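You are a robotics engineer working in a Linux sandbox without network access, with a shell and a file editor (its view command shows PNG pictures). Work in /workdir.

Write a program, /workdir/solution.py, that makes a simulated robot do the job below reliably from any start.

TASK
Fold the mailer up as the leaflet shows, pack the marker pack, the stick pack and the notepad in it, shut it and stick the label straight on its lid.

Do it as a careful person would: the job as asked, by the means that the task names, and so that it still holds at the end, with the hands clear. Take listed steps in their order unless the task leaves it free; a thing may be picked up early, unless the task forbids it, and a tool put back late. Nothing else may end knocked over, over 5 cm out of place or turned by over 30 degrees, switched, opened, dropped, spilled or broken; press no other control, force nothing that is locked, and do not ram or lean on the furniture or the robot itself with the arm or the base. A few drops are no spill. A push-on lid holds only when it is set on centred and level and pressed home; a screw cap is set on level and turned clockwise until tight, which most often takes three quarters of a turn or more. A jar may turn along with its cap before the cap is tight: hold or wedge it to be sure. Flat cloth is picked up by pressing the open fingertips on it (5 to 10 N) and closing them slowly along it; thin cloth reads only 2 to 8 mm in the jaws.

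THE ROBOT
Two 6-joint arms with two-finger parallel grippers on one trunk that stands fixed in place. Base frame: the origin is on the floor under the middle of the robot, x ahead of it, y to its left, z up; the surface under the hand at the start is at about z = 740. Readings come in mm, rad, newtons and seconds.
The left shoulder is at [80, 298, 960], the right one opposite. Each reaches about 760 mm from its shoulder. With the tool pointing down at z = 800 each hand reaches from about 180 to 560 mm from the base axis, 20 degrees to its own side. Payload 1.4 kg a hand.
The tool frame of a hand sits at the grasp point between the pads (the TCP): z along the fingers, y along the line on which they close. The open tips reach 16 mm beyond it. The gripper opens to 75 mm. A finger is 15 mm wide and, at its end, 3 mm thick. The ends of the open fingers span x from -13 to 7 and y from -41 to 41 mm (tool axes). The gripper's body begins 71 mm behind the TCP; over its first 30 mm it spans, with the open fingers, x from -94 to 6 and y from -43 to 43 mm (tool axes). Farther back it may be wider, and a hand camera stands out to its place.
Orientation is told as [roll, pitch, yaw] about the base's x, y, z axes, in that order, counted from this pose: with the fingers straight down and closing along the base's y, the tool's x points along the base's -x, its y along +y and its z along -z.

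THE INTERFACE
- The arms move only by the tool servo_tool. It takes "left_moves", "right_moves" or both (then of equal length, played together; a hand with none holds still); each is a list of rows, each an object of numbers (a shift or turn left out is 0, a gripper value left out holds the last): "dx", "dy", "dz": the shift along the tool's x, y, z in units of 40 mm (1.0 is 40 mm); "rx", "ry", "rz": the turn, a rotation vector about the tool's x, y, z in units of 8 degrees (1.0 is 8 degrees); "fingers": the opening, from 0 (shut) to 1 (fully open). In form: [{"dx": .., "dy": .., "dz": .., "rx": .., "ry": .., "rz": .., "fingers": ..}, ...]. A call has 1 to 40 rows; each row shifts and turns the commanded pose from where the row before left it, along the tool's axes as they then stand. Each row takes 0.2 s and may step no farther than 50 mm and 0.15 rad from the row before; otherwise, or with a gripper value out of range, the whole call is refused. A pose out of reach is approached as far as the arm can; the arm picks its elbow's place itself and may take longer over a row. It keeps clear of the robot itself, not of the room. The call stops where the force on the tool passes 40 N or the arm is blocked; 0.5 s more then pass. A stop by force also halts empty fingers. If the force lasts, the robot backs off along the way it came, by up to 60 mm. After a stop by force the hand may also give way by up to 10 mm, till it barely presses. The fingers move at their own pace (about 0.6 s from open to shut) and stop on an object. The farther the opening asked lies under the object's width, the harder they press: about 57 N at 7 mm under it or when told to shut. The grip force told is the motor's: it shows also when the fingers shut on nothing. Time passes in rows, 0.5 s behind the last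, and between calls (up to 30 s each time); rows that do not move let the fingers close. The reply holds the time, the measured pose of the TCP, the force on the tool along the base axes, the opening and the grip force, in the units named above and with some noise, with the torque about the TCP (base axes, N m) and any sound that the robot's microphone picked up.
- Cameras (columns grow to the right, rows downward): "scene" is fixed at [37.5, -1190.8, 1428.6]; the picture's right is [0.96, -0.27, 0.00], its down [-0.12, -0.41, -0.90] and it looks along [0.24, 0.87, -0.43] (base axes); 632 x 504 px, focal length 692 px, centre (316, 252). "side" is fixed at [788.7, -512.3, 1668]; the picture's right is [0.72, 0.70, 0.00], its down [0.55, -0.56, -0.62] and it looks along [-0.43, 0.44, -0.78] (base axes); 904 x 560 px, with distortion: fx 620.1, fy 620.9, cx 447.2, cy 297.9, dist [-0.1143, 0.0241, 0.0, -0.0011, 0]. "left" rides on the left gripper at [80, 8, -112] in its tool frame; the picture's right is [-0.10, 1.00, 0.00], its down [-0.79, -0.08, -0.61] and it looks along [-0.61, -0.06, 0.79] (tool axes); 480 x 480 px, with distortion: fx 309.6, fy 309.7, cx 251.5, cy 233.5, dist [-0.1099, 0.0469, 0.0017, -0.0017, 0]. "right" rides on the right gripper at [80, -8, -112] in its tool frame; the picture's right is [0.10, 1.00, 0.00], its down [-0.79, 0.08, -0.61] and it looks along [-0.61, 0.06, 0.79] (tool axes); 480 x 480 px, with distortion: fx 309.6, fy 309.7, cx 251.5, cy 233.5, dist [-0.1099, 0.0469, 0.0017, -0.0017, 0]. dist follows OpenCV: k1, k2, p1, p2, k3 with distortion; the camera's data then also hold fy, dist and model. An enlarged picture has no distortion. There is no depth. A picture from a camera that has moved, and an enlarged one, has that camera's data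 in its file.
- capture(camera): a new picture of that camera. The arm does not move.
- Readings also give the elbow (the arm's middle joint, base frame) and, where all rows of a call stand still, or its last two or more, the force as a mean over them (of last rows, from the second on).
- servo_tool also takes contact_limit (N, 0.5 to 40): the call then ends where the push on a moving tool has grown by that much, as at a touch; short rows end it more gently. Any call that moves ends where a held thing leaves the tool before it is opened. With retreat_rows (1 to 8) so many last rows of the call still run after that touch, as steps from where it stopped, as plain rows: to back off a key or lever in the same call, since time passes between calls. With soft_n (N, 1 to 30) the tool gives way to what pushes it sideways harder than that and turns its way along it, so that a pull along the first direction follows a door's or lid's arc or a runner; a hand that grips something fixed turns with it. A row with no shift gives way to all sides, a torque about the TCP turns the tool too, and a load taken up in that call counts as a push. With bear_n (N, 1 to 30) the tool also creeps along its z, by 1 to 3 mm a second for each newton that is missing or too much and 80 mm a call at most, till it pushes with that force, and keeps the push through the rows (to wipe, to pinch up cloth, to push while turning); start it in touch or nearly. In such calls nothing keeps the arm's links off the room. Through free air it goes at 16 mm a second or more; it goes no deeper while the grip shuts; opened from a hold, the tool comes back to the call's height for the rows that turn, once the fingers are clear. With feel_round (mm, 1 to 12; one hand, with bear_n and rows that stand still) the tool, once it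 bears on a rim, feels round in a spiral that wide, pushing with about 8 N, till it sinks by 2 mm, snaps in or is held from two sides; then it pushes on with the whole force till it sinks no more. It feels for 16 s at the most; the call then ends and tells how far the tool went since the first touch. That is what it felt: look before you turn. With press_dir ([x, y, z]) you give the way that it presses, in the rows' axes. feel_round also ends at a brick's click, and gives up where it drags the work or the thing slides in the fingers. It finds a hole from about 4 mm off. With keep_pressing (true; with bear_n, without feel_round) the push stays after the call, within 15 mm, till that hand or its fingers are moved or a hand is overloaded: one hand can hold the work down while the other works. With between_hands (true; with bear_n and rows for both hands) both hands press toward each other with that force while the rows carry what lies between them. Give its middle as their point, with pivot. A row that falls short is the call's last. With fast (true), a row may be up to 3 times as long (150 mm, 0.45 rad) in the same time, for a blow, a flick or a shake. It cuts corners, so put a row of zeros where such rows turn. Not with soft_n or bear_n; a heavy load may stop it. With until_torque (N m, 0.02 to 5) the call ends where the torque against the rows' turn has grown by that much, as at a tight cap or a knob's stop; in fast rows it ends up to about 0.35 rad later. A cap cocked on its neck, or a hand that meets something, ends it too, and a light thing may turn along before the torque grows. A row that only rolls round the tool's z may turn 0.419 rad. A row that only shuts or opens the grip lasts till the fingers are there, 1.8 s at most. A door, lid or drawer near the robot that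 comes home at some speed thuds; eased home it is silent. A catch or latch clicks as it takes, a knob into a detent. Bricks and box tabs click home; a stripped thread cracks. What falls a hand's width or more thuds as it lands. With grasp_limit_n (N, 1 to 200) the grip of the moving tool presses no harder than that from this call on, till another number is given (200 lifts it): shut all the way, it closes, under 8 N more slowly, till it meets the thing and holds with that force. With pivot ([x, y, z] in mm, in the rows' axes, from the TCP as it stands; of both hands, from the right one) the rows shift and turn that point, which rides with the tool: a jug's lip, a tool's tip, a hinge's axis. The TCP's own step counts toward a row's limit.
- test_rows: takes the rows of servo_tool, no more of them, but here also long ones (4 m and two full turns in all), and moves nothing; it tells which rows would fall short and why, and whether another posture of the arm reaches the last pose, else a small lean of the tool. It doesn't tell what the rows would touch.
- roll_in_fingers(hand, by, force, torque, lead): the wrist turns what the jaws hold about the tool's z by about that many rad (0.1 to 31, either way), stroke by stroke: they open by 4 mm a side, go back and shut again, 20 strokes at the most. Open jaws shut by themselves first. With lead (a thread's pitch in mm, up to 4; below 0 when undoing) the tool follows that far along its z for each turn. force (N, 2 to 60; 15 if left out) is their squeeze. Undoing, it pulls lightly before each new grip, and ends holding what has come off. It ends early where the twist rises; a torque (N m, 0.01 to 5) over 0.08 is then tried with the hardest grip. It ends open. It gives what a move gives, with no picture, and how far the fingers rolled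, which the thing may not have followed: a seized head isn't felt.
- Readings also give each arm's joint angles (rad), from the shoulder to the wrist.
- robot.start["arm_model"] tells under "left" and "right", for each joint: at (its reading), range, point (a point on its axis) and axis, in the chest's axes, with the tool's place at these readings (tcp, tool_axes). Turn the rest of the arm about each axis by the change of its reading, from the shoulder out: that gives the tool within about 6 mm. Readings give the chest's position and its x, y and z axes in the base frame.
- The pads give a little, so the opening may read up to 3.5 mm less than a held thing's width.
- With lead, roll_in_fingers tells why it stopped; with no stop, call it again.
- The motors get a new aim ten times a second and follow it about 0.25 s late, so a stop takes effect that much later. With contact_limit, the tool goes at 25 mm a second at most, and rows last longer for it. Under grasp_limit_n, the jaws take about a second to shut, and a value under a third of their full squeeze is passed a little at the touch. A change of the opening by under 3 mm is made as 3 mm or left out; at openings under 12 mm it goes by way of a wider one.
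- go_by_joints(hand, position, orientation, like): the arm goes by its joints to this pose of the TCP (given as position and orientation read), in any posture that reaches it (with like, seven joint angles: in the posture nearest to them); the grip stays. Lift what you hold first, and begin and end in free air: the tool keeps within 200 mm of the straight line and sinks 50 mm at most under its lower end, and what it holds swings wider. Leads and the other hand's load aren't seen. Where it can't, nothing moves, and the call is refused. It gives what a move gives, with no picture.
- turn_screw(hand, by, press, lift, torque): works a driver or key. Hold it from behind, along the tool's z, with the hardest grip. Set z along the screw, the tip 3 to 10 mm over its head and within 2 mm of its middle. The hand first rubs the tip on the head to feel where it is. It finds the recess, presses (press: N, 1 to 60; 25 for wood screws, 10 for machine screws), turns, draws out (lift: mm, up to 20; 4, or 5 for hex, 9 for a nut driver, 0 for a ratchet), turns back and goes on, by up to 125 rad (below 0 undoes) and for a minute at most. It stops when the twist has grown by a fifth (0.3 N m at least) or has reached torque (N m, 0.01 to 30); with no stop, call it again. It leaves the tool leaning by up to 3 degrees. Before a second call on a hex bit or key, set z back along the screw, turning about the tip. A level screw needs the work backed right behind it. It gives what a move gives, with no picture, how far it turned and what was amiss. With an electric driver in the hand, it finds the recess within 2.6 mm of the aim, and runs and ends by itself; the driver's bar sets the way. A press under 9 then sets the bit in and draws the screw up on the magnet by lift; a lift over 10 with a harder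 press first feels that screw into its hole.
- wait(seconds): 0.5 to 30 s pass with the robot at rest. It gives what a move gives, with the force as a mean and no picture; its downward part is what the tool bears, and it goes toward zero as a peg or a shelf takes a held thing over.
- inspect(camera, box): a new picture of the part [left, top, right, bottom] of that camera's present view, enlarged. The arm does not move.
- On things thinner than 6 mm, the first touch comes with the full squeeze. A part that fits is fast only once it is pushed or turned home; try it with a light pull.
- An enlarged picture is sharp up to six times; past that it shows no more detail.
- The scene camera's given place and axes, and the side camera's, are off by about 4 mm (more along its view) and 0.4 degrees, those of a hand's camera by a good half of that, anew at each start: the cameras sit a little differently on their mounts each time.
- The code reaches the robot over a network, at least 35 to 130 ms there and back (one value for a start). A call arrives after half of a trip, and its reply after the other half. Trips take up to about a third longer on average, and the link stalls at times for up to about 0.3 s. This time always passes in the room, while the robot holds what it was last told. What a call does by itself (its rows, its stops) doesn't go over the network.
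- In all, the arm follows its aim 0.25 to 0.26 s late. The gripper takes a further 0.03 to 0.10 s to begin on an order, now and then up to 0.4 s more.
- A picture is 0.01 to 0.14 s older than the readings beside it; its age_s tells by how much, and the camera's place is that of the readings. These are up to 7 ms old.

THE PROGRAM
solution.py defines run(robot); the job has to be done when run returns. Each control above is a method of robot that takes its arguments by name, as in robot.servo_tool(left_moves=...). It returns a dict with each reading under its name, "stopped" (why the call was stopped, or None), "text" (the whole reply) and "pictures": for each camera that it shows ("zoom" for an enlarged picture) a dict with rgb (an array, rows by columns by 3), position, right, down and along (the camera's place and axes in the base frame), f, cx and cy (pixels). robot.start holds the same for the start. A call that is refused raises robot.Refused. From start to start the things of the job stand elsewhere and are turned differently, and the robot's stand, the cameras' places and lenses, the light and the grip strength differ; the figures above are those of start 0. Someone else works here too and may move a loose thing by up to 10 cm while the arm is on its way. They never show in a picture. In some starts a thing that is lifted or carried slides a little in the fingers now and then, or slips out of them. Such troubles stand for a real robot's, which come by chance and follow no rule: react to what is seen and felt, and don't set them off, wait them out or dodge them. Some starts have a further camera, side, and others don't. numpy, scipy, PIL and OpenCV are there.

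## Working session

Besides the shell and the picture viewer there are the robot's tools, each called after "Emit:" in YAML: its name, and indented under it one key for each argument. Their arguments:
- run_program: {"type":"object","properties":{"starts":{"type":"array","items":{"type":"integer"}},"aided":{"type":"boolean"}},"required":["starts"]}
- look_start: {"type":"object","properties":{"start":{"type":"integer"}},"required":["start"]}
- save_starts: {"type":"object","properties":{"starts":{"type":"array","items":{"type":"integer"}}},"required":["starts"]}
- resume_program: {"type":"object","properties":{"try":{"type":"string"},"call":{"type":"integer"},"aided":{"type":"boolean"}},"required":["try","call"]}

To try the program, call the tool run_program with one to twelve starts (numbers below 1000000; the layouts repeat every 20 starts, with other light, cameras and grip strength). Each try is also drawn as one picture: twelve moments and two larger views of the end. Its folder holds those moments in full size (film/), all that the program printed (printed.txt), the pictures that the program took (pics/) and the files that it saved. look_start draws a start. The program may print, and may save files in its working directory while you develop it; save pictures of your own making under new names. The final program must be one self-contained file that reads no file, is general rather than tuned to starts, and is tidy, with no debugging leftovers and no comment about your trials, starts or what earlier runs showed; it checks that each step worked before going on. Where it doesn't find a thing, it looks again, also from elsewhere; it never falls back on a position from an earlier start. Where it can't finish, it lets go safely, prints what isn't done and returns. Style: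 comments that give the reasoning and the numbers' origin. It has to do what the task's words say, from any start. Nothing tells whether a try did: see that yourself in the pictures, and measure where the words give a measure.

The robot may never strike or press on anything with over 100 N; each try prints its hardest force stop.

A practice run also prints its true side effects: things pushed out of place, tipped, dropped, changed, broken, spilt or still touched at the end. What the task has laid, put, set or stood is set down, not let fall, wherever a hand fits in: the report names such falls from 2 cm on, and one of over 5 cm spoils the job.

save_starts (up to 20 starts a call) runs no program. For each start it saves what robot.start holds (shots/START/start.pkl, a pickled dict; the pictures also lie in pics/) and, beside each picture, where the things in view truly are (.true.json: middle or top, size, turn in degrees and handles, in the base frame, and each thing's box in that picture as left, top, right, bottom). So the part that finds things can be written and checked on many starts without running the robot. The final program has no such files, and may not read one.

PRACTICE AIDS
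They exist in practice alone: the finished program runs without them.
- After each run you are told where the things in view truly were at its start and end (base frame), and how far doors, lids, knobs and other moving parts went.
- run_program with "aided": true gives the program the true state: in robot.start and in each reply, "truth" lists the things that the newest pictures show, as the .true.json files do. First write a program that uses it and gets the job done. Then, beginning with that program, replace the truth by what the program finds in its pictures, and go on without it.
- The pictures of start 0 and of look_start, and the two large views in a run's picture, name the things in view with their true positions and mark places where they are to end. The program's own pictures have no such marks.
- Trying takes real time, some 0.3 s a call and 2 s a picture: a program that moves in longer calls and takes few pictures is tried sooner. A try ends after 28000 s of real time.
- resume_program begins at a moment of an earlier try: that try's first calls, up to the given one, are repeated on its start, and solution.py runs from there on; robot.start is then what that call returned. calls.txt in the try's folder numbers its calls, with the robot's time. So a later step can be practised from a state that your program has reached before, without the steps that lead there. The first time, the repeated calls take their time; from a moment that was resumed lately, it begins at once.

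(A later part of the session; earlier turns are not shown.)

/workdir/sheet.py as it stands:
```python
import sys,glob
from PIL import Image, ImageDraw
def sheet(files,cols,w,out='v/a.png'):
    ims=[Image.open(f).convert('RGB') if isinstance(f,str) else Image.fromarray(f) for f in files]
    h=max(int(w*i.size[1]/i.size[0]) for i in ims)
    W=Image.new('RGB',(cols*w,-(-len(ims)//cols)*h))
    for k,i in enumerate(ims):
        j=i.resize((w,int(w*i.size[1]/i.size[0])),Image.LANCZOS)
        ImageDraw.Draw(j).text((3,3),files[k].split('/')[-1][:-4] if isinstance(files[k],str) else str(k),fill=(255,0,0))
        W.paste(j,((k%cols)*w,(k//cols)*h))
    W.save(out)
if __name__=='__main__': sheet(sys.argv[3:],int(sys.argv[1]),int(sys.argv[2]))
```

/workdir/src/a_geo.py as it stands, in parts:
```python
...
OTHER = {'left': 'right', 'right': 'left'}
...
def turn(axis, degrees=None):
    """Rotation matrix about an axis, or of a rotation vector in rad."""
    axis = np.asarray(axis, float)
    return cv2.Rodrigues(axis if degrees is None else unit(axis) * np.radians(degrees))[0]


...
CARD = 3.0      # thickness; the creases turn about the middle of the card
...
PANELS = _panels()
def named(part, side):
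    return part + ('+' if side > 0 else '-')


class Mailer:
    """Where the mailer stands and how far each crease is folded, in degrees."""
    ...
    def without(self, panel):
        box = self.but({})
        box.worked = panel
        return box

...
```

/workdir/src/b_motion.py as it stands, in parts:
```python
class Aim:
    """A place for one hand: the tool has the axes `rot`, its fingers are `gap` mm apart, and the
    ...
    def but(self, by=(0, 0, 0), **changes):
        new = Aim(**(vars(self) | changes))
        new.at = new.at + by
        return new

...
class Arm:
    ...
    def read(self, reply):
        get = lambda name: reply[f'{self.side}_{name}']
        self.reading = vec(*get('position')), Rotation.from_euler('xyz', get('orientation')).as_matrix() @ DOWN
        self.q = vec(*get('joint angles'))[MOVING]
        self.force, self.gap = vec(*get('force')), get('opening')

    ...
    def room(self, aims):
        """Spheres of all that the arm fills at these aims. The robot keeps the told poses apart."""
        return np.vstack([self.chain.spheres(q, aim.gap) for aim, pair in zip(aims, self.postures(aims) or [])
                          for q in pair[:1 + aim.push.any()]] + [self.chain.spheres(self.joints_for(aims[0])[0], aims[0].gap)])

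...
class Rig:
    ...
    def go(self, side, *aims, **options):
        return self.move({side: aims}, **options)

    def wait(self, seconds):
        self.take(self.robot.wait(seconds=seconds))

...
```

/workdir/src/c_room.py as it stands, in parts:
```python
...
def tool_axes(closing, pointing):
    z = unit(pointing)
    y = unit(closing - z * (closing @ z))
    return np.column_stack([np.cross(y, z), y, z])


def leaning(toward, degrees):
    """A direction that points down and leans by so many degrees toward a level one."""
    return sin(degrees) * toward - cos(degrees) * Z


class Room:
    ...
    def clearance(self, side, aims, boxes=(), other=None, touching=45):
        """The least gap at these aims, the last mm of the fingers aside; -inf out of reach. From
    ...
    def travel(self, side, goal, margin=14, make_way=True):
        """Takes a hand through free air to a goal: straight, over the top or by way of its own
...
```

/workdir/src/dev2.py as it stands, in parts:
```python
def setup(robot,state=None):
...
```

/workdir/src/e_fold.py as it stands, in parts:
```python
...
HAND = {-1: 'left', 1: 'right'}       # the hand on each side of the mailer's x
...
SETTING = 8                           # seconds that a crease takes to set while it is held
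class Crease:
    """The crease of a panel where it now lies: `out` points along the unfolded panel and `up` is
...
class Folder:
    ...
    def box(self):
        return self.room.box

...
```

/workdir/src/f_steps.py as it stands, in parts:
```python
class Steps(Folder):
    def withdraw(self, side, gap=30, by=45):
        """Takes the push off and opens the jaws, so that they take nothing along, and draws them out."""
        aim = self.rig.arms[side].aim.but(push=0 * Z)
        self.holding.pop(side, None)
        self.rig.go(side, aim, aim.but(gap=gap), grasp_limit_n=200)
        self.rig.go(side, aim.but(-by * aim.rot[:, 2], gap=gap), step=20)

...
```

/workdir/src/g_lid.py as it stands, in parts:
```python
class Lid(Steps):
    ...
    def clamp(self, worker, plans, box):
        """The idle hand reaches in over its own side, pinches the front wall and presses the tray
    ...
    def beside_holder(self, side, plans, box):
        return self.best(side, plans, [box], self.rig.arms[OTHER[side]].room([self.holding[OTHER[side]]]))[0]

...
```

```bash
cd /workdir; cat src/f_steps.py src/g_lid.py src/dev.py src/dev2.py; cat exp.py; cat last.sh mkx.sh off.py
```

```text
class Steps(Folder):
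    def withdraw(self, side, gap=30, by=45):
        """Takes the push off and opens the jaws, so that they take nothing along, and draws them out."""
        aim = self.rig.arms[side].aim.but(push=0 * Z)
        self.holding.pop(side, None)
        self.rig.go(side, aim, aim.but(gap=gap), grasp_limit_n=200)
        self.rig.go(side, aim.but(-by * aim.rot[:, 2], gap=gap), step=20)

    def pinch(self, side, aim, gap, force=30, by=45):
        self.room.travel(side, aim.but(-by * aim.rot[:, 2], gap=gap))
        self.rig.go(side, aim.but(gap=gap), step=20)
        self.rig.go(side, aim, grasp_limit_n=force)
        self.holding[side] = aim

    def front_wall(self):
        rig = self.rig
        crease, fold = Crease(self.box, 'front', -5), Crease(self.box, 'front', -80)
        self.hold('right', [(25, 25)], self.peel_path(crease, 64, 14, -1, gap=36) + self.fold_path(fold, 64, 12, 150, -1, 45),
                  force=30, sideways=8 * crease.out)
        self.peel('left', self.peel_path(crease, 64, 14, -1, gap=36), crease, 10)
        crease = Crease(self.look(), 'front', -80)
        path = self.fold_path(crease, 64, self.box.folds['front'], 130, -1, 45)
        held = self.holding['right']
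        self.room.travel('left', path[0].but(8 * Z))
        rig.move({'left': path, 'right': [held, held.but(push=held.push + 5 * crease.out)]}, step=15)
        for angle, force in ((138, 8), (145, 15), (150, 22)):
            rig.go('left', path[-1].but(at=crease.at(angle, 54) + 2 * Z, push=force * leaning(-crease.out, 25)), step=10)
        rig.wait(SETTING)
        rig.move({'left': [aim.but(push=0 * Z) for aim in path[:-7:-1]] + [path[-6].but(50 * Z, push=0 * Z)],
                  'right': held}, step=20)
        self.let_go('right')

    def front_ear(self, sign):
        rig, side, name = self.rig, HAND[sign], named('front ear', sign)
        crease = Crease(self.box, name, -108)
        path = [aim for aim in self.twist_path(crease, 40, range(0, 161, 10), 0, sign) if rig.arms[side].postures([aim])]
        self.hold(OTHER[side], [(-60 * sign, 30), (-140 * sign, 0)], path, force=18)
        self.pinch(side, path[0].but(at=crease.at(self.box.folds[name], 40) + 16 * path[0].rot[:, 2]), 70, 25)
        rig.go(side, *path, step=20)
        rig.wait(SETTING)
        rig.go(side, *path[:-9:-1], step=20)
        self.withdraw(side)
        self.let_go(OTHER[side])

    def back_ear(self, sign):
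        rig, side, name = self.rig, HAND[sign], named('back ear', sign)
        crease = Crease(self.box, name, 90)
        finger = -sign
        plan = self.peel_path(crease, 60, 6, finger) + self.fold_path(crease, 60, 12, 155, finger, pitch=22)
        self.hold(OTHER[side], [(-50 * sign, 45), (-140 * sign, 30)], plan)
        self.peel(side, self.peel_path(crease, 60, 6, finger), crease)
        crease = Crease(self.look(), name, 90)
        path = self.fold_path(crease, 60, self.box.folds[name], 155, finger, pitch=22)
        rig.go(side, *path, step=15)
        rig.wait(SETTING)
        rig.go(side, *[aim.but(push=0 * Z) for aim in path[:-7:-1]], path[-6].but(40 * Z, push=0 * Z), step=20)
        self.let_go(OTHER[side])

    def side_flap(self, sign):
        rig, side = self.rig, HAND[sign]
        crease = Crease(self.box, named('top', sign), 0)
        path = self.peel_path(crease, 70, 9, -sign, 50)
        wedge = lambda: self.lift_path(Crease(self.box, named('outer', sign), 0), -sign)
        self.hold(OTHER[side], [(-30 * sign, 0)], path + wedge())
        self.peel(side, path, crease, 4, 6)
        self.look()
        path = wedge()
        self.room.travel(side, path[0].but(15 * Z))
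        floor = rig.touch(side, path[0].but(3 * Z))
        rig.go(side, *[aim.but((floor.at[2] - TABLE) * Z) for aim in path], step=14)
        rig.wait(SETTING)
        rig.go(side, path[-1].but(60 * sign * self.box.axes[:, 0] + 50 * Z, push=0 * Z), step=20)
        self.let_go(OTHER[side])

    def back_wall(self):
        rig, before, heading = self.rig, None, self.box.axes
        for sign, end in ((1, 32), (-1, 60), (1, 88)):
            side, start = HAND[sign], self.look().folds['back']
            path = self.raise_path(sign, start, end, (end - start + 10) if end < 40 else 37 if end > 80 else min(37, end - start + 4))
            path = [aim.but(rot=heading @ self.box.axes.T @ aim.rot) for aim in path]
            self.pinch(side, path[0], 36)
            if before:
                self.withdraw(before, 36)
            rig.go(side, *path[1:], step=12, degrees=5)
            self.holding[side], before = path[-1], side
        self.holding[side] = self.bear(side, path[-1], 20, 3)

    def roll(self, sign):
        rig, side, path = self.rig, HAND[sign], self.roll_path(sign)
        self.room.travel(side, path[0].but(15 * Z))
        rig.go(side, *path[:7], step=15, grasp_limit_n=200)
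        rig.go(side, *path[7:10], step=10, degrees=5)
        rig.go(side, *path[10:], step=8)
        aim = path[-1].seen_from(0).but(gap=-10, lever=-87 * path[-1].rot[:, 2])
        rig.go(side, aim, grasp_limit_n=40)
        rig.wait(1)
        return self.seat(sign, aim)

    def seat(self, sign, aim):
        """The jaws keep the tabs over their slots, but so lightly that the inner wall can glide
        down when the gripper's body presses on the roll. Rocking helps it over the friction."""
        rig, side, (across, ahead, _) = self.rig, HAND[sign], self.box.axes.T
        clicks = rig.clicks + 2
        for force, grip in ((30, 10), (34, 10), (34, 20), (34, 6)):
            rig.go(side, aim, grasp_limit_n=grip)
            rig.wait(1)
            pressed = self.bear(side, aim, force)
            if rig.clicks < clicks:
                rig.go(side, *[pressed.but(-8 * way * sign * across, rot=turn(ahead, -4 * way * sign) @ aim.rot)
                               for way in (1, -1, 1, 0)], step=8, degrees=3)
            if rig.clicks >= clicks:
                break
        rig.go(side, pressed.but(gap=17), grasp_limit_n=200)
        pressed = self.bear(side, pressed.but(gap=17), 35, 3)
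        rig.go(side, aim.but(gap=17), aim.but(gap=36), aim.but(70 * Z, gap=36))
        return rig.clicks >= clicks


class Lid(Steps):
    def grips(self, thing, pitches=(0, 20, -20, 35, -35)):
        """Aims that take a pack across its width, the fingertips 12 mm below its top."""
        return [Aim(thing.at(0, 0, thing.size[2] - 12), thing.axes @ turn(Z, yaw) @ turn(Y, pitch) @ DOWN, thing.size[1] + 26)
                for pitch in pitches for yaw in (0, 180)]

    def carry(self, side, name, plans):
        """Moves a pack by the plan (grip, place) with the most room."""
        rig, room, arm = self.rig, self.room, self.rig.arms[side]
        thing = room.things.pop(name)
        above = lambda aim: aim.but(75 * Z)
        (grip, place, *_), _ = self.best(side, [[grip, place, above(grip), above(place)] for grip, place in plans], [self.box])
        room.things[name] = thing
        room.travel(side, grip.but(40 * Z))
        del room.things[name]
        rig.go(side, grip, step=15)
        rig.go(side, grip.but(gap=-10), grasp_limit_n=12)
        rig.wait(1)
        width = thing.size[1]
        lattice = [thing.at(x, y, thing.size[2] / 2) for x in np.linspace(-1, 1, 7) * (thing.size[0] / 2 - 8) for y in (10 - width / 2, width / 2 - 10)]
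        arm.chain.load = np.c_[(lattice - grip.tcp) @ grip.rot, np.full(14, 12)]
        held = lambda aim: aim.but(gap=-10)
        rig.go(side, held(grip.but(40 * Z)), step=15, carrying=True)
        room.travel(side, held(above(place)))
        rig.go(side, held(place.but(10 * Z)), held(place), step=15, carrying=True)
        arm.chain.load = np.zeros((0, 4))
        rig.go(side, place.but(gap=width + 7), grasp_limit_n=200)
        rig.go(side, place.but(-80 * place.rot[:, 2], gap=width + 7), step=20)

    def pack(self, name, y, z, lean):
        box, thing = self.box, self.room.things[name]
        plans = []
        for grip, yaw in itertools.product(self.grips(thing), (0, 180)):
            rot = box.axes @ turn(X, lean) @ turn(Z, yaw) @ thing.axes.T @ grip.rot
            plans.append((grip, Aim(box.at(0, y, z + thing.size[2] - 12 + abs(sin(lean)) * thing.size[1] / 2), rot, thing.size[1] + 7)))
        self.carry('left', name, plans)

    def clamp(self, worker, plans, box):
        """The idle hand reaches in over its own side, pinches the front wall and presses the tray
        on the table, so that it leaves the most room for one of the other hand's plans."""
        side, (across, ahead, _) = OTHER[worker], self.box.axes.T
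        holds = [[Aim(self.box.at(SIGN[side] * x, -64.5, 47), tool_axes(finger * ahead, leaning(-SIGN[side] * across, pitch)), 26)]
                 for x, pitch in ((62, 35), (46, 48), (28, 60)) for finger in (1, -1)]
        aim = self.pair(worker, plans, box, holds, [self.box.but({'lid': lid}).without('front') for lid in (0, 12)])
        self.pinch(side, aim, 26, 40)
        self.holding[side] = self.bear(side, aim, 12, 3)

    def pair(self, worker, plans, box, holds, boxes):
        found = []
        for plan in plans:
            own = self.room.clearance(worker, plan, [box])
            if own > -np.inf:
                hold, room = self.best(OTHER[worker], holds, boxes, self.rig.arms[worker].room(plan))
                found.append((min(own, room) + 0.1 * min(own, 30), hold[0].but(gap=-10)))
        return max(found, key=lambda pair: pair[0])[1]

    def beside_holder(self, side, plans, box):
        return self.best(side, plans, [box], self.rig.arms[OTHER[side]].room([self.holding[OTHER[side]]]))[0]

    def wing_paths(self, sign, gap):
        """From the side, the near finger sweeps a wing from behind to past square. By then the far
        finger lies behind the lid, so that shutting the jaws folds the wing on."""
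        crease, plans = Crease(self.box, named('wing', sign), 192), []
        for pitch, yaw, finger in itertools.product((55, 68, 80), (0, 15), (1, -1)):
            rot = turn(Z, -sign * yaw) @ tool_axes(finger * crease.up, leaning(-crease.out, pitch))
            aim = lambda out, up, opening: Aim(crease.origin + out * crease.out + up * crease.up, rot, opening, finger)
            plans.append([aim(85, -18, 30), aim(46, -16, 30), aim(45, 0, 30), aim(40, 19, 36), aim(28, 34, 48), aim(10, 43, 56),
                          aim(-10, 44, 56), aim(-26, 40, 50), aim(-26, gap - CARD / 2, gap)])
        return plans

    def wing(self, sign, gap=20):
        rig, side, name = self.rig, HAND[sign], named('wing', sign)
        self.clamp(side, self.wing_paths(sign, gap), self.box.without(name))
        self.look()
        path = self.beside_holder(side, self.wing_paths(sign, gap), self.box.without(name))
        self.room.travel(side, path[0])
        rig.go(side, *path[1:6], step=12, grasp_limit_n=200)
        rig.go(side, *path[6:8], step=12)
        rig.go(side, *path[8:], step=12)
        rig.wait(SETTING)
        rig.go(side, path[-2], path[-3], path[-4], path[-4].but(-70 * path[0].rot[:, 2]), step=20)
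        self.withdraw(OTHER[side], 26)

    def flap_paths(self, sign, back=55):
        """The jaws take the tuck flap and turn it level, which is as far as the wrist goes; then
        they fold it on by pushing the lid back."""
        inward, plans = -sign * self.box.axes[:, 0], []
        for (slant, x), finger in itertools.product(((15, 0), (28, 0), (28, 25), (40, 0)), (1, -1)):
            def aim(lid, angle, tilt=None):
                crease = Crease(self.box.but({'lid': lid}), 'flap', x * sign)
                tilt = angle if tilt is None else tilt
                rot = tool_axes(finger * crease.radial(tilt + 90), sin(slant) * inward - cos(slant) * crease.radial(tilt))
                return Aim(crease.at(angle, 30), rot, -10)
            lid, flap = self.box.folds['lid'], self.box.folds['flap']
            plans.append([aim(lid, flap, max(flap, 8)), aim(0, 30), aim(-5, 60), aim(-12, 92), *[aim(-lean, 84 + lean) for lean in np.linspace(25, back, 4)]])
        return plans

    def squeeze_paths(self, sign):
        """From above, the near finger ploughs the flap down while the far one goes behind the lid."""
        crease, plans = Crease(self.box.but({'lid': 0}), 'flap', 0), []
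        inward = -sign * self.box.axes[:, 0]
        for pitch, lean, finger in itertools.product((0, 20, 35), (0, 12), (1, -1)):
            rot = turn(crease.axis, lean) @ tool_axes(finger * crease.up, sin(pitch) * inward - cos(pitch) * crease.out)
            aim = lambda out, up, gap: Aim(crease.origin + out * crease.out + up * crease.up, rot, gap, finger)
            plans.append([aim(30, 36, 66), aim(0, 40, 66), aim(-16, 42, 62), aim(-36, 38, 50), aim(-36, 8, 10)])
        return plans
import pickle, os, sys, time
np.set_printoptions(precision=1, suppress=True, linewidth=200)
LOG = open('log.txt', 'w')
def log(*a): print(*a, file=LOG); LOG.flush()
def I(v): return '(' + ','.join(str(int(round(x))) for x in v) + ')'
TRUE = {'front wall': 'front', 'back wall': 'back', 'lid': 'lid', 'tuck flap': 'flap'}
for w, m in (('left', '-'), ('right', '+')):
    TRUE.update({f'{w} front ear': 'front ear' + m, f'{w} back ear': 'back ear' + m, f'{w} outer wall': 'outer' + m,
                 f'{w} wall top': 'top' + m, f'{w} inner wall': 'inner' + m, f'{w} lid wing': 'wing' + m})
class Spy:
    """wraps the robot: counts calls, follows the truth, logs"""
    def __init__(s, robot, n=0, box=None):
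        s.robot = robot; s.n = n; s.start = robot.start; s.box = box or Mailer(0, 0, 0); s.Refused = robot.Refused; s.last = None; s.tilt = 0; s.things = {}
        s.note(robot.start)
    def note(s, r):
        for t in r.get('truth') or []:
            n = t['name']; s.things[n] = t
            if n == 'mailer': s.box.x, s.box.y, s.box.yaw, s.tilt = *t['centre'][:2], t['yaw'], t['tilt']
            elif 'now' in t: s.box.folds[TRUE.get(n[7:], n[7:])] = t['now']
    def state(s):
        b = s.box
        return f"[{b.x:.0f},{b.y:.0f},{b.yaw:.0f}{' t%d' % s.tilt if s.tilt else ''}] " + ' '.join(f"{k.replace(' ear', 'E')}={v:.0f}" for k, v in b.folds.items() if abs(v) > 1)
    def __getattr__(s, name):
        def call(**kw):
            r = getattr(s.robot, name)(**kw); s.n += 1; s.note(r); return r
        return call
class DevRig(Rig):
    verbose = True; prev = {}
    def changes(s):
        b = s.robot.box; now = {'at': (round(b.x), round(b.y), round(b.yaw), s.robot.tilt), **{k: round(v) for k, v in b.folds.items()}}
        out = ' '.join(f"{k.replace(' ear', 'E')}={v}".replace(', ', ',') for k, v in now.items() if s.prev.get(k, 0) != v); s.prev = now
        return out
    def move(s, paths, *a_, tag='', **kw):
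        miss = 0
        for side, path in paths.items():
            for a in ([path] if isinstance(path, Aim) else path): miss = max(miss, s.arms[side].joints_for(a)[1])
        fingers = {side: ([path] if isinstance(path, Aim) else path)[-1].finger for side, path in paths.items()}
        goal = {side: ([path] if isinstance(path, Aim) else path)[-1] for side, path in paths.items()}
        ok = super().move(paths, *a_, **kw); b = s.robot.box; r = s.reply
        if s.verbose or not ok or miss > 1 or 'leant' in r['text']:
            sp = {k: a.chain.spheres(a.q + a.offset, a.gap) for k, a in s.arms.items()}; g = sphere_gap(sp['left'], sp['right'])
            txt = ' '.join(f"{side[0]}{I(b.local(s.arms[side].here(fingers[side]).at))} e{I((s.arms[side].here(fingers[side]).at - goal[side].at) @ b.axes)} F{I(s.arms[side].force @ b.axes)} o{s.arms[side].gap:.0f}" for side in paths)
            snd = s.words()
            log(f"#{s.robot.n} {tag}", txt, f'HANDS{g:.0f}' if g < 12 else '', f'IK{miss:.0f}' if miss > 1 else '', snd, '>', s.changes())
        return ok
    def take(s, r):
        if r.get('stopped'): log('STOP:', str(r['stopped'])[:150])
        return super().take(r)
    def touch(s, side, aim, **kw):
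        v, s.verbose = s.verbose, False; out = super().touch(side, aim, **kw); s.verbose = v
        if v: log(f'#{s.robot.n} touch', side, None if out is None else round(out.at[2] - TABLE, 1))
        return out
    def words(s): return ' | '.join(l[:110] for l in s.reply['text'].split('\n') if not l.startswith(('left_', 'right_', 'chest', 'clock', 'left joints', 'right joints', 'stops so far')))
    def snap(s, cam, P, half):
        c = s.cams[cam]; Q = (np.array(P) - c['position']) @ np.array([c['right'], c['down'], c['along']]).T
        u = c['f'] * Q[:2] / Q[2] + [c['cx'], c['cy']]; w = half * c['f'] / Q[2]; H, W = c['shape']
        s.robot.inspect(camera=cam, box=[int(v) for v in (max(0, u[0] - w), max(0, u[1] - w * H / W), min(W, u[0] + w), min(H, u[1] + w * H / W))])
        log(f'#{s.robot.n} snap >', s.changes())
    def save(s, name, **extra):
        pickle.dump(dict(n=s.robot.n, box=vars(s.robot.box), cams=s.cams, extra=extra, arms={k: {**vars(a), 'chain': vars(a.chain), 'aim': vars(a.aim)} for k, a in s.arms.items()}), open(f'state_{name}.pkl', 'wb'))
        log(f'=== saved {name} at call {s.robot.n}:', s.robot.state())
def make(cls, d):
    if cls is Aim: d = {'lever': np.zeros(3), **{k: v for k, v in d.items() if k != 'back'}}
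    o = cls.__new__(cls); vars(o).update(d); return o
def dev_rig(robot, state=None):
    if state is None:
        rig = DevRig(Spy(robot)); rig.cams = {k: {**{a: b for a, b in c.items() if a != 'rgb'}, 'shape': c['rgb'].shape[:2]} for k, c in robot.start['pictures'].items()}
        return rig
    d = pickle.load(open('/workdir/runs/' + state + '.pkl', 'rb')); rig = DevRig.__new__(DevRig)
    rig.robot = Spy(robot, d['n'], make(Mailer, d['box'])); rig.cams = d['cams']; rig.reply = robot.start; rig.clicks = 0; rig.extra = d['extra']
    rig.arms = {k: make(Arm, {**a, 'chain': make(Chain, {'load': np.zeros((0, 4)), **a['chain']}), 'aim': make(Aim, a['aim'])}) for k, a in d['arms'].items()}
    return rig
def setup(robot,state=None):
    rig=dev_rig(robot,state); room=Room(rig); room.box=rig.robot.box.but({}); F=Lid(rig,room)
    if state:
        F.holding.update({k:make(Aim,v) for k,v in rig.extra['holding'].items()})
        rig.robot.things={**rig.extra.get('things',{}),**rig.robot.things}
    F.packed=set()
    def things():
        for n in F.packed: room.things.pop(n,None)
        for n,t in rig.robot.things.items():
            if n in ('marker pack','stick pack','notepad') and n not in F.packed: room.things[n]=Block(*t['centre'][:2],t['yaw'],t['size'])
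            if n=='label' and 'feeder' not in room.things: room.things['feeder']=Block(*(vec(*t['centre'])+turn(Z,t['yaw'])@(28.5*Y))[:2],t['yaw'],(120,142,77))
    things()
    def look(pic=False,P=(0,0,40),half=260,cam='side'):
        if pic: rig.snap(cam,rig.robot.box.at(*P),half)
        room.box=rig.robot.box.but({}); things(); return room.box
    def both():
        for cam in ('side','scene'): rig.snap(cam,rig.robot.box.at(0,0,40),260)
        return look()
    F.look=both
    best=F.best
    def best_(side,plans,*a,**k):
        r=best(side,plans,*a,**k); len(plans[0])>1 and log('best',[i for i,p in enumerate(plans) if p is r[0]],'room %.0f'%r[1]); return r
    F.best=best_
    hold=F.hold
    def logged(*a,**k): hold(*a,**k); log('held room',round(F.held_room))
    F.hold=logged
    def save(n): rig.save(n,holding={k:vars(v) for k,v in F.holding.items()},things=rig.robot.things)
    return rig,room,F,look,save
def tab(rig,side,tag):
    T=rig.robot.box; m='-' if side=='left' else '+'
    f=T.folds; a=np.cumsum([f['outer'+m],f['top'+m],f['inner'+m]]); h=rig.arms[side].here()
    log(f'#{rig.robot.n}',tag,'%.1f %.1f %.1f'%(f['outer'+m],f['top'+m],f['inner'+m]),'tab x %.2f z %.2f'%(103.4+cos(a)@[65.2,7,66.7],1.5+sin(a)@[65.2,7,66.7]),T.local(h.at),'lean %.1f'%np.degrees(h.rot[2,1]),'F',I(rig.arms[side].force@T.axes),'o%.1f'%rig.arms[side].gap,'g%.0f'%rig.reply[side+'_grasp_force'],rig.words()[:40])
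    return rig.clicks
def run(robot):
    rig,room,F,look,save=setup(robot,'060_start19/state_i'); T=rig.robot.box; L,R='left','right'
    for n in ('marker pack','stick pack','notepad'): F.packed.add(n)
    look(); side=L; sign=-1
    F.clamp(side,[p[:4] for p in F.flap_paths(sign,70)],F.box.without('flap')); look(True)
    plans=F.flap_paths(sign,70)
    path=F.best(side,plans,[],rig.arms[R].room([F.holding[R]]))[0]
    F.pinch(side,path[0],36,40); del F.holding[side]
    rig.go(side,*path[1:4],step=12,degrees=5)
    for a in path[4:]: rig.go(side,a,step=10)
    F.look(); rig.wait(8); save('j')
    rig.go(side,*path[-2:2:-1],step=12); 
    rig.go(side,path[3].but(gap=30),grasp_limit_n=200); rig.go(side,path[3].but(-60*path[3].rot[:,2],gap=30)); F.look()
#!/bin/bash
# newest run: log + sheet of the pictures taken in the resumed part (N newest)
cd /workdir; d=$(ls -d runs/* | tail -1); cut -c1-220 $d/log.txt | tail -${4:-70}; python3 sheet.py ${1:-3} ${2:-500} $(ls $d/pics/*.png | grep -v -E "/000_" | tail -${3:-6}) 2>/dev/null
#!/bin/bash
cd /workdir; ./mk.sh src/a_geo.py src/b_motion.py src/c_room.py src/e_fold.py src/f_steps.py src/g_lid.py src/dev.py src/dev2.py ${1:-exp.py}
import pickle,sys,os,types
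for f in ('a_geo','b_motion','c_room','e_fold','f_steps','g_lid'): exec(open(f'/workdir/src/{f}.py').read())
exec(open('/workdir/src/dev.py').read().replace("open('log.txt', 'w')","sys.stdout"))
START=pickle.load(open('/workdir/shots/19/start.pkl','rb'))
rig=Rig(types.SimpleNamespace(start=START)); room=Room(rig); F=Lid(rig,room)
```

```bash
cd /workdir; ./last.sh 2 700 4 40; ls runs/065_start19 runs/065_start19/pics | head -60; ls v | head -80
```

```text
#277  r(88,-64,84) e(0,0,0) F(1,-4,0) o27    > at=(390,47,-80,0) front=89 back=89 lid=-1 flap=-1 frontE+=90 backE+=90 outer+=90 top+=91 inner+=88 wing+=1 frontE-=90 backE-=90 outer-=90 top-=87 inner-=92 wing-=1
#278  r(66,-67,43) e(4,-3,-4) F(1,-2,1) o27    > 
#279  r(65,-69,43) e(4,-1,-4) F(-1,2,6) o3    > at=(392,48,-79,0)
#280  r(66,-69,43) e(4,-1,-5) F(-1,0,-1) o3    > at=(393,48,-79,0)
#281  r(65,-69,42) e(4,-2,-5) F(1,1,6) o3    > at=(392,48,-79,0)
#282  r(67,-70,41) e(5,-2,-6) F(-1,1,16) o3    > 
#283 snap > 
best [3] room -19
#284  l(-21,69,260) e(0,3,-1) F(-3,-5,-2) o36    > 
#285  l(-1,70,220) e(-1,0,-1) F(-1,1,1) o36    > 
#286  l(0,71,219) e(0,1,-2) F(0,4,7) o2    > lid=-2 flap=6
#287  l(-4,64,200) e(-4,2,6) F(-5,-1,5) o2 HANDS8   > at=(393,48,-79,0) back=86 lid=-10 flap=92
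#288  l(-5,91,190) e(-3,2,7) F(-5,-3,5) o2 HANDS2   > at=(393,47,-80,0) back=85 lid=-20 flap=109
#289  l(-6,117,174) e(-3,2,9) F(-2,-4,5) o2    > at=(394,47,-80,0) lid=-34 flap=123
#290  l(-6,139,151) e(-3,2,11) F(-1,-4,5) o2    > lid=-48 flap=137
#291  l(-6,153,124) e(-2,2,13) F(2,-4,6) o2    > back=86 lid=-63 flap=152
#292 snap > 
#293 snap > 
=== saved j at call 294: [394,47,-80] front=89 back=86 lid=-64 flap=152 frontE+=90 backE+=90 outer+=90 top+=91 inner+=88 frontE-=90 backE-=90 outer-=90 top-=87 inner-=92
#295  l(-4,66,199) e(-4,3,5) F(-2,3,1) o2 HANDS8   > at=(392,48,-79,0) back=91 lid=-17 flap=96
#296  l(-6,66,200) e(-6,3,6) F(-1,0,1) o30 HANDS7   > lid=-29 flap=91
#297  l(-27,12,204) e(1,0,1) F(1,1,-2) o30    > 
#298 snap > 
#299 snap > 
runs/065_start19:
calls.txt
film
film.png
log.txt
pics
printed.txt
solution.py
state_j.pkl

runs/065_start19/pics:
328_zoom.json
328_zoom.png
335_zoom.json
335_zoom.png
345_zoom.json
345_zoom.png
346_zoom.json
346_zoom.png
351_zoom.json
351_zoom.png
352_zoom.json
352_zoom.png
a.png
scenes0.png
scenes1.png
sides0.png
sides1.png
```

View /workdir/v/a.png

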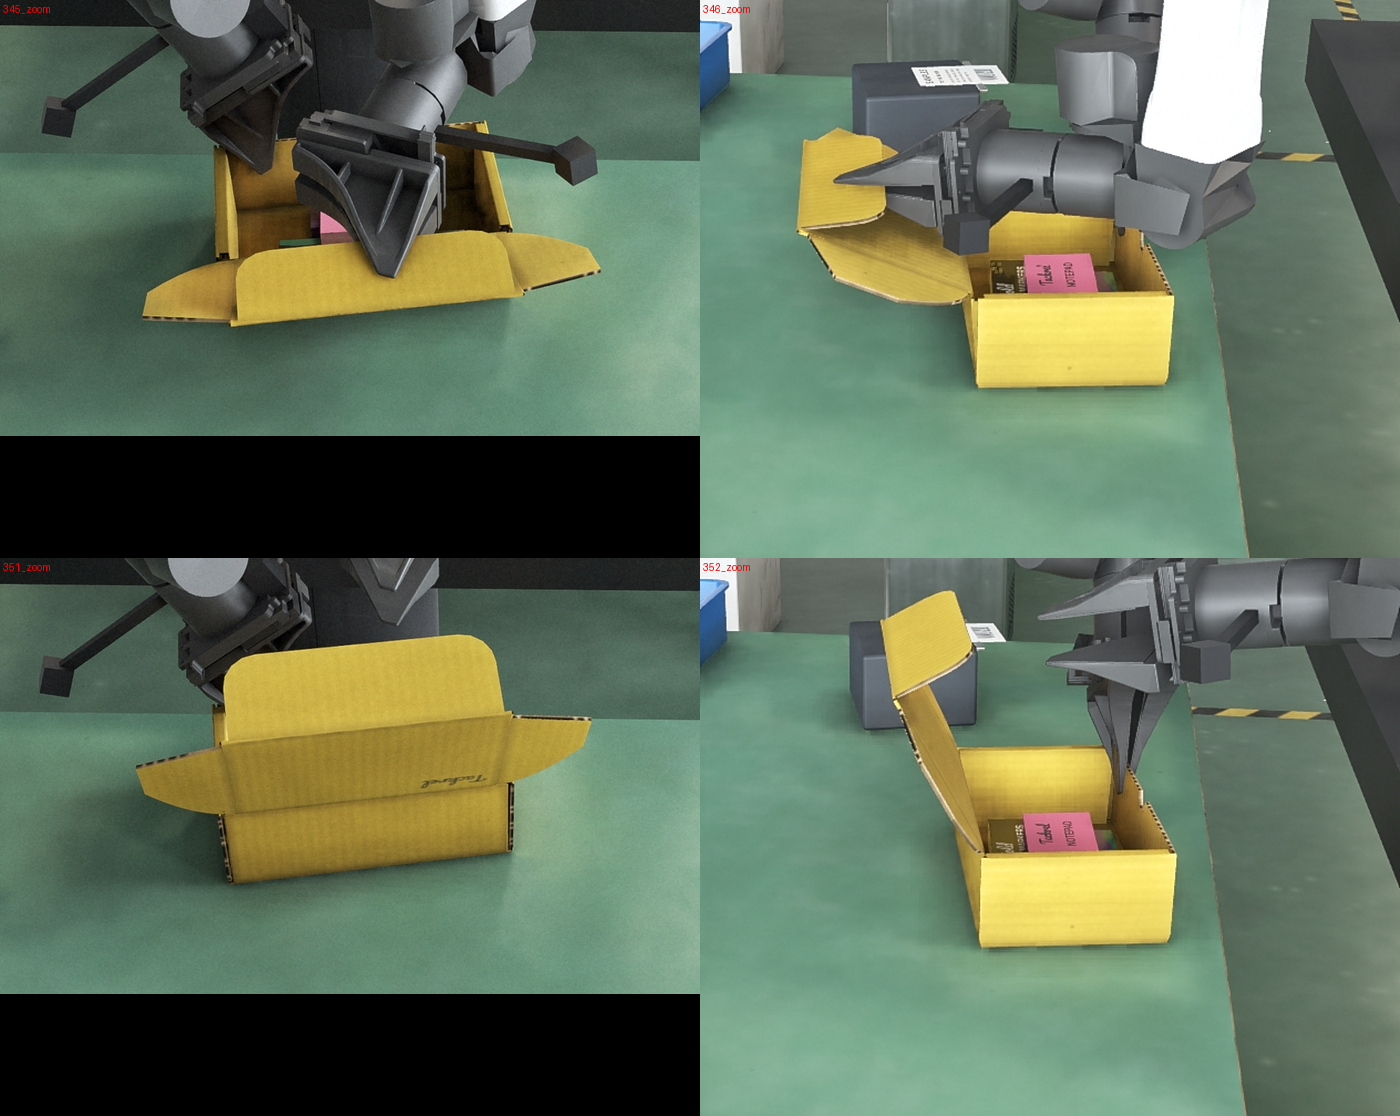

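```bash
cd /workdir; cat > t1.py <<'EOF'
from off import *
folds={k:90 for k in PANELS if k[:4] not in('base','lid','flap','wing')}
def wing_paths(self, sign, gap, pitches=(35,45,55,68)):
    plans=[]
    crease=Crease(self.box, named('wing', sign), 192)
    for pitch, yaw, finger in itertools.product(pitches, (0,), (1, -1)):
        rot = turn(Z, -sign * yaw) @ tool_axes(finger * crease.up, leaning(-crease.out, pitch))
        aim = lambda out, up, z, opening: Aim(crease.origin + out * crease.out + up * crease.up+z*Z, rot, opening, finger)
        plans.append(((pitch,finger),[aim(85, -18,0, 30), aim(46, -16,0, 30), aim(45, 0,0, 30), aim(40, 19,0, 36), aim(28, 34,5, 48), aim(10, 43,12, 56),
                      aim(-10, 44,20, 56), aim(-26, 40,20, 50), aim(-26, gap - CARD / 2,20, gap)]))
    return plans
for (bx,by) in ((385,45),(385,-20),(385,140),(365,0),(405,100)):
    room.box=Mailer(bx,by,-90,folds)
    for sign in (-1,1):
        out=[]
        for k,p in wing_paths(F,sign,17):
            c=[room.clearance(HAND[sign],[a],[room.box.without(named('wing',sign))]) for a in p]
            out.append(f"{k}:{min(c):.0f}@{int(np.argmin(c))}")
        print(bx,by,sign,' '.join(out))
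EOF
python3 t1.py
```

```text
385 45 -1 (35, 1):2@8 (35, -1):0@8 (45, 1):5@8 (45, -1):1@8 (55, 1):9@8 (55, -1):1@8 (68, 1):13@8 (68, -1):-inf@0
385 45 1 (35, 1):0@8 (35, -1):2@8 (45, 1):1@8 (45, -1):5@8 (55, 1):1@8 (55, -1):-inf@7 (68, 1):2@8 (68, -1):-inf@6
385 -20 -1 (35, 1):2@8 (35, -1):0@8 (45, 1):5@8 (45, -1):1@8 (55, 1):9@8 (55, -1):1@8 (68, 1):-inf@7 (68, -1):2@8
385 -20 1 (35, 1):0@8 (35, -1):2@8 (45, 1):1@8 (45, -1):5@8 (55, 1):1@8 (55, -1):9@8 (68, 1):2@8 (68, -1):13@8
385 140 -1 (35, 1):2@8 (35, -1):0@8 (45, 1):5@8 (45, -1):1@8 (55, 1):-inf@0 (55, -1):-inf@0 (68, 1):-inf@0 (68, -1):-inf@0
385 140 1 (35, 1):0@8 (35, -1):-inf@2 (45, 1):1@8 (45, -1):-inf@1 (55, 1):1@8 (55, -1):-inf@1 (68, 1):2@8 (68, -1):-inf@0
365 0 -1 (35, 1):2@8 (35, -1):0@8 (45, 1):5@8 (45, -1):1@8 (55, 1):9@8 (55, -1):1@8 (68, 1):13@8 (68, -1):2@8
365 0 1 (35, 1):0@8 (35, -1):2@8 (45, 1):1@8 (45, -1):5@8 (55, 1):1@8 (55, -1):9@8 (68, 1):2@8 (68, -1):13@8
405 100 -1 (35, 1):2@8 (35, -1):0@8 (45, 1):5@8 (45, -1):1@8 (55, 1):9@8 (55, -1):1@8 (68, 1):-inf@0 (68, -1):-inf@0
405 100 1 (35, 1):0@8 (35, -1):-inf@5 (45, 1):1@8 (45, -1):-inf@5 (55, 1):1@8 (55, -1):-inf@5 (68, 1):2@8 (68, -1):-inf@2
```

```bash
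cd /workdir; python3 - <<'EOF'
s=open('src/g_lid.py').read()
a=s.index("    def wing_paths"); b=s.index("    def flap_paths")
s=s[:a]+'''    def wing_paths(self, sign, gap):
        """From the side, the near finger sweeps a wing from behind to past square. By then the far
        finger lies behind the lid, so that shutting the jaws folds the wing on."""
        crease, plans = Crease(self.box, named('wing', sign), 192), []
        for pitch, finger in itertools.product((45, 55), (1, -1)):
            rot = tool_axes(finger * crease.up, leaning(-crease.out, pitch))

            def aim(out, up, rise, opening, push=0.0):
                return Aim(crease.origin + out * crease.out + up * crease.up + rise * Z, rot, opening, finger, -push * crease.out)

            plans.append([aim(85, -20, 0, 30), aim(44, -18, 0, 30), aim(43, 0, 0, 30), aim(38, 19, 0, 36, 1), aim(27, 33, 5, 48, 2),
                          aim(10, 42, 12, 56, 2), aim(-10, 42, 20, 56, 2), aim(-26, 36, 20, 48, 2), aim(-28, gap - CARD / 2, 20, gap, 2)])
        return plans

    def wing(self, sign, gap=16):
        rig, side, name = self.rig, HAND[sign], named('wing', sign)
        self.clamp(side, [plan[:-1] for plan in self.wing_paths(sign, gap)], self.box.without(name))
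        self.look()
        path = self.beside_holder(side, self.wing_paths(sign, gap), self.box.without(name))
        self.room.travel(side, path[0])
        for aim in path[1:]:
            rig.go(side, aim, step=12, grasp_limit_n=200)
        self.look()
        rig.wait(SETTING)
        rig.go(side, *[aim.but(push=0 * Z) for aim in path[-2:-5:-1]], path[-4].but(-70 * path[0].rot[:, 2], push=0 * Z), step=20)
        self.withdraw(OTHER[side], 26)

'''+s[b:]
open('src/g_lid.py','w').write(s)
EOF
cat > exp.py <<'EOF'
def run(robot):
    rig,room,F,look,save=setup(robot,'060_start19/state_i'); T=rig.robot.box; L,R='left','right'
    for n in ('marker pack','stick pack','notepad'): F.packed.add(n)
    look()
    F.wing(-1); F.look(); save('k1')
    F.wing(1); F.look(); save('k')
EOF
./mkx.sh
```

```text
built
```

Emit:
resume_program:
  try: "060_start19"
  call: 276
  aided: true

```text
start 19: the program ran to its end; ended at 605 s after 50 calls; force stops 0; side effects: none; picture: runs/066_start19/film.png
truly, at the start (base frame, mm): mailer middle [441.0, 41.0, 741.0], turned -94.0 degrees; marker pack middle [404.0, 420.0, 750.0], turned 45.0 degrees; mailer inside top [445.0, 41.0, 743.0], turned -94.0 degrees; stick pack middle [544.0, 448.0, 750.0], turned 0.0 degrees; notepad middle [583.0, 337.0, 749.0], turned 23.0 degrees; label middle [503.0, -336.0, 815.0], turned -74.0 degrees; mailer right front ear middle [337.0, -81.0, 741.0], turned to -0.0 degrees (shut 90.0, open 0.0); mailer front wall middle [345.0, 48.0, 741.0], turned to 0.0 degrees (shut 90.0, open 0.0); mailer right outer wall middle [432.0, -95.0, 741.0], turned to 0.0 degrees (shut 90.0, open 0.0); mailer right wall top middle [429.0, -131.0, 741.0], turned to 0.0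 degrees (shut 90.0, open 0.0); mailer right inner wall middle [427.0, -166.0, 741.0], turned to 0.0 degrees (shut 90.0, open 0.0); mailer left front ear middle [355.0, 176.0, 741.0], turned to -0.0 degrees (shut 90.0, open 0.0); mailer right back ear middle [527.0, -94.0, 741.0], turned to 0.0 degrees (shut 90.0, open 0.0); mailer back wall middle [538.0, 34.0, 741.0], turned to -0.0 degrees (shut 90.0, open 0.0); mailer left outer wall middle [451.0, 177.0, 741.0], turned to 0.0 degrees (shut 90.0, open 0.0); mailer left wall top middle [453.0, 212.0, 741.0], turned to 0.0 degrees (shut 90.0, open 0.0)
truly, at the end (base frame, mm): mailer middle [388.0, 47.0, 741.0], turned -77.0 degrees; marker pack middle [412.0, 59.0, 753.0], turned -80.0 degrees; mailer inside top [392.0, 48.0, 743.0], turned -77.0 degrees; stick pack middle [360.0, 49.0, 753.0], turned -80.0 degrees; notepad middle [383.0, 55.0, 773.0], turned -81.0 degrees; label middle [503.0, -336.0, 815.0], turned -74.0 degrees; mailer left front ear middle [331.0, 137.0, 772.0], turned to 89.6 degrees (shut 90.0, open 0.0); mailer left wall top middle [365.0, 145.0, 807.0], turned to 86.9 degrees (shut 90.0, open 0.0); mailer left inner wall middle [366.0, 141.0, 775.0], turned to 92.5 degrees (shut 90.0, open 0.0); mailer left outer wall middle [364.0, 148.0, 774.0], turned to 89.6 degrees (shut 90.0, open 0.0); mailer right lid wing middle [446.0, -31.0, 870.0], turned to 96.2 degrees (shut 90.0, open 0.0); mailer left back ear middle [399.0, 153.0, 772.0], turned to 89.6 degrees (shut 90.0, open 0.0); mailer front wall middle [326.0, 33.0, 774.0], turned to 90.4 degrees (shut 90.0, open 0.0); mailer left lid wing middle [419.0, 174.0, 870.0], turned to 9.0 degrees (shut 90.0, open 0.0); mailer right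 wall top middle [411.0, -50.0, 806.0], turned to 91.1 degrees (shut 90.0, open 0.0); mailer tuck flap middle [450.0, 62.0, 960.0], turned to -1.2 degrees (shut 90.0, open 0.0)
truly, parts that move: mailer right front ear turns from 90 (shut) to 0 (open) degrees: -0 at the start, -0 to 89.6 on the way, 89.6 at the end; mailer front wall turns from 90 (shut) to 0 (open) degrees: 0 at the start, 0 to 91.2 on the way, 90.4 at the end; mailer right outer wall turns from 90 (shut) to 0 (open) degrees: 0 at the start, 0 to 89.6 on the way, 89.6 at the end; mailer right wall top turns from 90 (shut) to 0 (open) degrees: 0 at the start, 0 to 91.2 on the way, 91.1 at the end; mailer right inner wall turns from 90 (shut) to 0 (open) degrees: 0 at the start, 0 to 88.2 on the way, 88.2 at the end; mailer left front ear turns from 90 (shut) to 0 (open) degrees: -0 at the start, -0 to 89.6 on the way, 89.6 at the end; mailer right back ear turns from 90 (shut) to 0 (open) degrees: 0 at the start, 0 to 89.6 on the way, 89.6 at the end; mailer back wall turns from 90 (shut) to 0 (open) degrees: -0 at the start, -0 to 91.2 on the way, 90.5 at the end
```

```bash
cd /workdir; ./last.sh 4 480 12 70
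```

```text
#277  r(88,-64,83) e(0,1,0) F(1,-4,0) o27    > at=(390,47,-80,0) front=89 back=89 lid=-1 flap=-1 frontE+=90 backE+=90 outer+=90 top+=91 inner+=88 wing+=1 frontE-=90 backE-=90 outer-=90 top-=87 inner-=92 wing-=1
#278  r(66,-68,43) e(4,-3,-4) F(1,-2,1) o27    > 
#279  r(65,-69,42) e(4,-1,-5) F(1,-2,3) o3    > at=(392,48,-79,0)
#280  r(65,-69,43) e(4,-2,-5) F(1,-3,-1) o3    > at=(392,47,-79,0)
#281  r(66,-69,42) e(5,-3,-5) F(1,-2,8) o3    > at=(391,47,-79,0)
#282  r(66,-70,41) e(6,-3,-6) F(2,-2,14) o3    > 
#283 snap > 
#284 snap > 
best [2] room 7
#285  l(-178,86,126) e(-1,-1,-3) F(0,-2,2) o30    > 
#286  l(-136,85,128) e(1,0,-1) F(-2,4,-2) o30    > 
#287  l(-135,68,129) e(0,1,-1) F(-2,4,-1) o30    > lid=0
#288  l(-132,51,129) e(-1,3,-1) F(-2,4,-2) o36    > at=(391,47,-79,1) front=90 back=91 wing-=10
#289  l(-120,39,135) e(-1,5,0) F(-4,5,-2) o47    > at=(391,47,-79,2) front=91 lid=8 wing-=14
#290  l(-105,31,141) e(-2,8,-2) F(-7,7,-1) o56    > at=(391,47,-80,3) lid=11 wing-=25
#291  l(-87,38,146) e(-3,15,-5) F(-8,9,0) o56    > at=(391,46,-80,3) flap=-2 wing-=16
#292  l(-69,44,147) e(-1,12,-4) F(-4,2,1) o48    > at=(390,46,-79,2) lid=12 wing-=18
#293  l(-65,60,147) e(0,6,-3) F(0,-1,1) o16    > at=(390,46,-79,1) front=90 lid=4 flap=-1 wing-=16
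#294 snap > 
#295 snap > 
#297  l(-158,32,184) e(-1,0,1) F(0,1,-2) o56    > at=(387,48,-78,0) front=89 lid=1 wing-=9
#298  r(65,-66,43) e(4,-2,-4) F(2,-3,1) o27    > 
#299  r(88,-66,83) e(1,-1,0) F(0,0,-2) o27    > 
#300 snap > 
#301 snap > 
=== saved k1 at call 301: [387,48,-78] front=89 back=91 flap=-1 frontE+=90 backE+=90 outer+=90 top+=91 inner+=88 frontE-=90 backE-=90 outer-=90 top-=87 inner-=92 wing-=9
#302  l(-86,-63,83) e(2,2,-1) F(0,-2,0) o26    > 
#303  l(-64,-65,45) e(-2,-1,-2) F(-3,-1,1) o26    > 
#304  l(-64,-63,46) e(1,2,-1) F(0,-1,1) o3    > at=(389,47,-77,0) front=91
#305  l(-64,-63,46) e(0,3,-2) F(2,2,3) o3    > 
#306  l(-65,-62,45) e(-1,3,-2) F(1,0,6) o3    > 
#307  l(-65,-63,44) e(-1,2,-2) F(-1,1,14) o3    > 
#308 snap > 
#309 snap > 
best [1] room 5
#310  r(177,79,126) e(0,-2,-4) F(-2,-7,0) o29    > 
#311  r(135,79,125) e(-2,0,-5) F(2,8,-1) o29    > 
#312  r(134,64,125) e(-1,2,-4) F(1,7,0) o29    > lid=3 wing+=6
#313  r(131,51,124) e(1,7,-4) F(3,6,-2) o36    > at=(389,47,-78,0) lid=7 wing+=14
#314  r(120,36,129) e(1,6,-5) F(4,8,-2) o48    > lid=6 wing+=46
#315  r(102,24,135) e(0,3,-5) F(3,6,-2) o56    > lid=3 wing+=84
#316  r(81,20,145) e(-1,-1,-4) F(2,5,-2) o56    > lid=-1 wing+=111
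#317  r(65,25,147) e(-1,-1,-1) F(1,-6,0) o48    > back=90 lid=-2 wing+=127
#318  r(63,47,148) e(-1,0,-1) F(3,-6,1) o14    > at=(389,47,-77,0) back=91 lid=2 wing+=162
#319 snap > 
#320 snap > 
#322  r(152,20,188) e(0,0,-1) F(-1,-3,-1) o56    > lid=0 wing+=96
#323  l(-63,-59,47) e(2,5,0) F(-1,-3,0) o26    > at=(388,47,-77,0) front=90 back=90
#324  l(-89,-62,84) e(1,2,0) F(0,-1,-1) o26    > 
#325 snap > 
#326 snap > 
=== saved k at call 326: [388,47,-77] front=90 back=90 flap=-1 frontE+=90 backE+=90 outer+=90 top+=91 inner+=88 wing+=96 frontE-=90 backE-=90 outer-=90 top-=87 inner-=92 wing-=9
```

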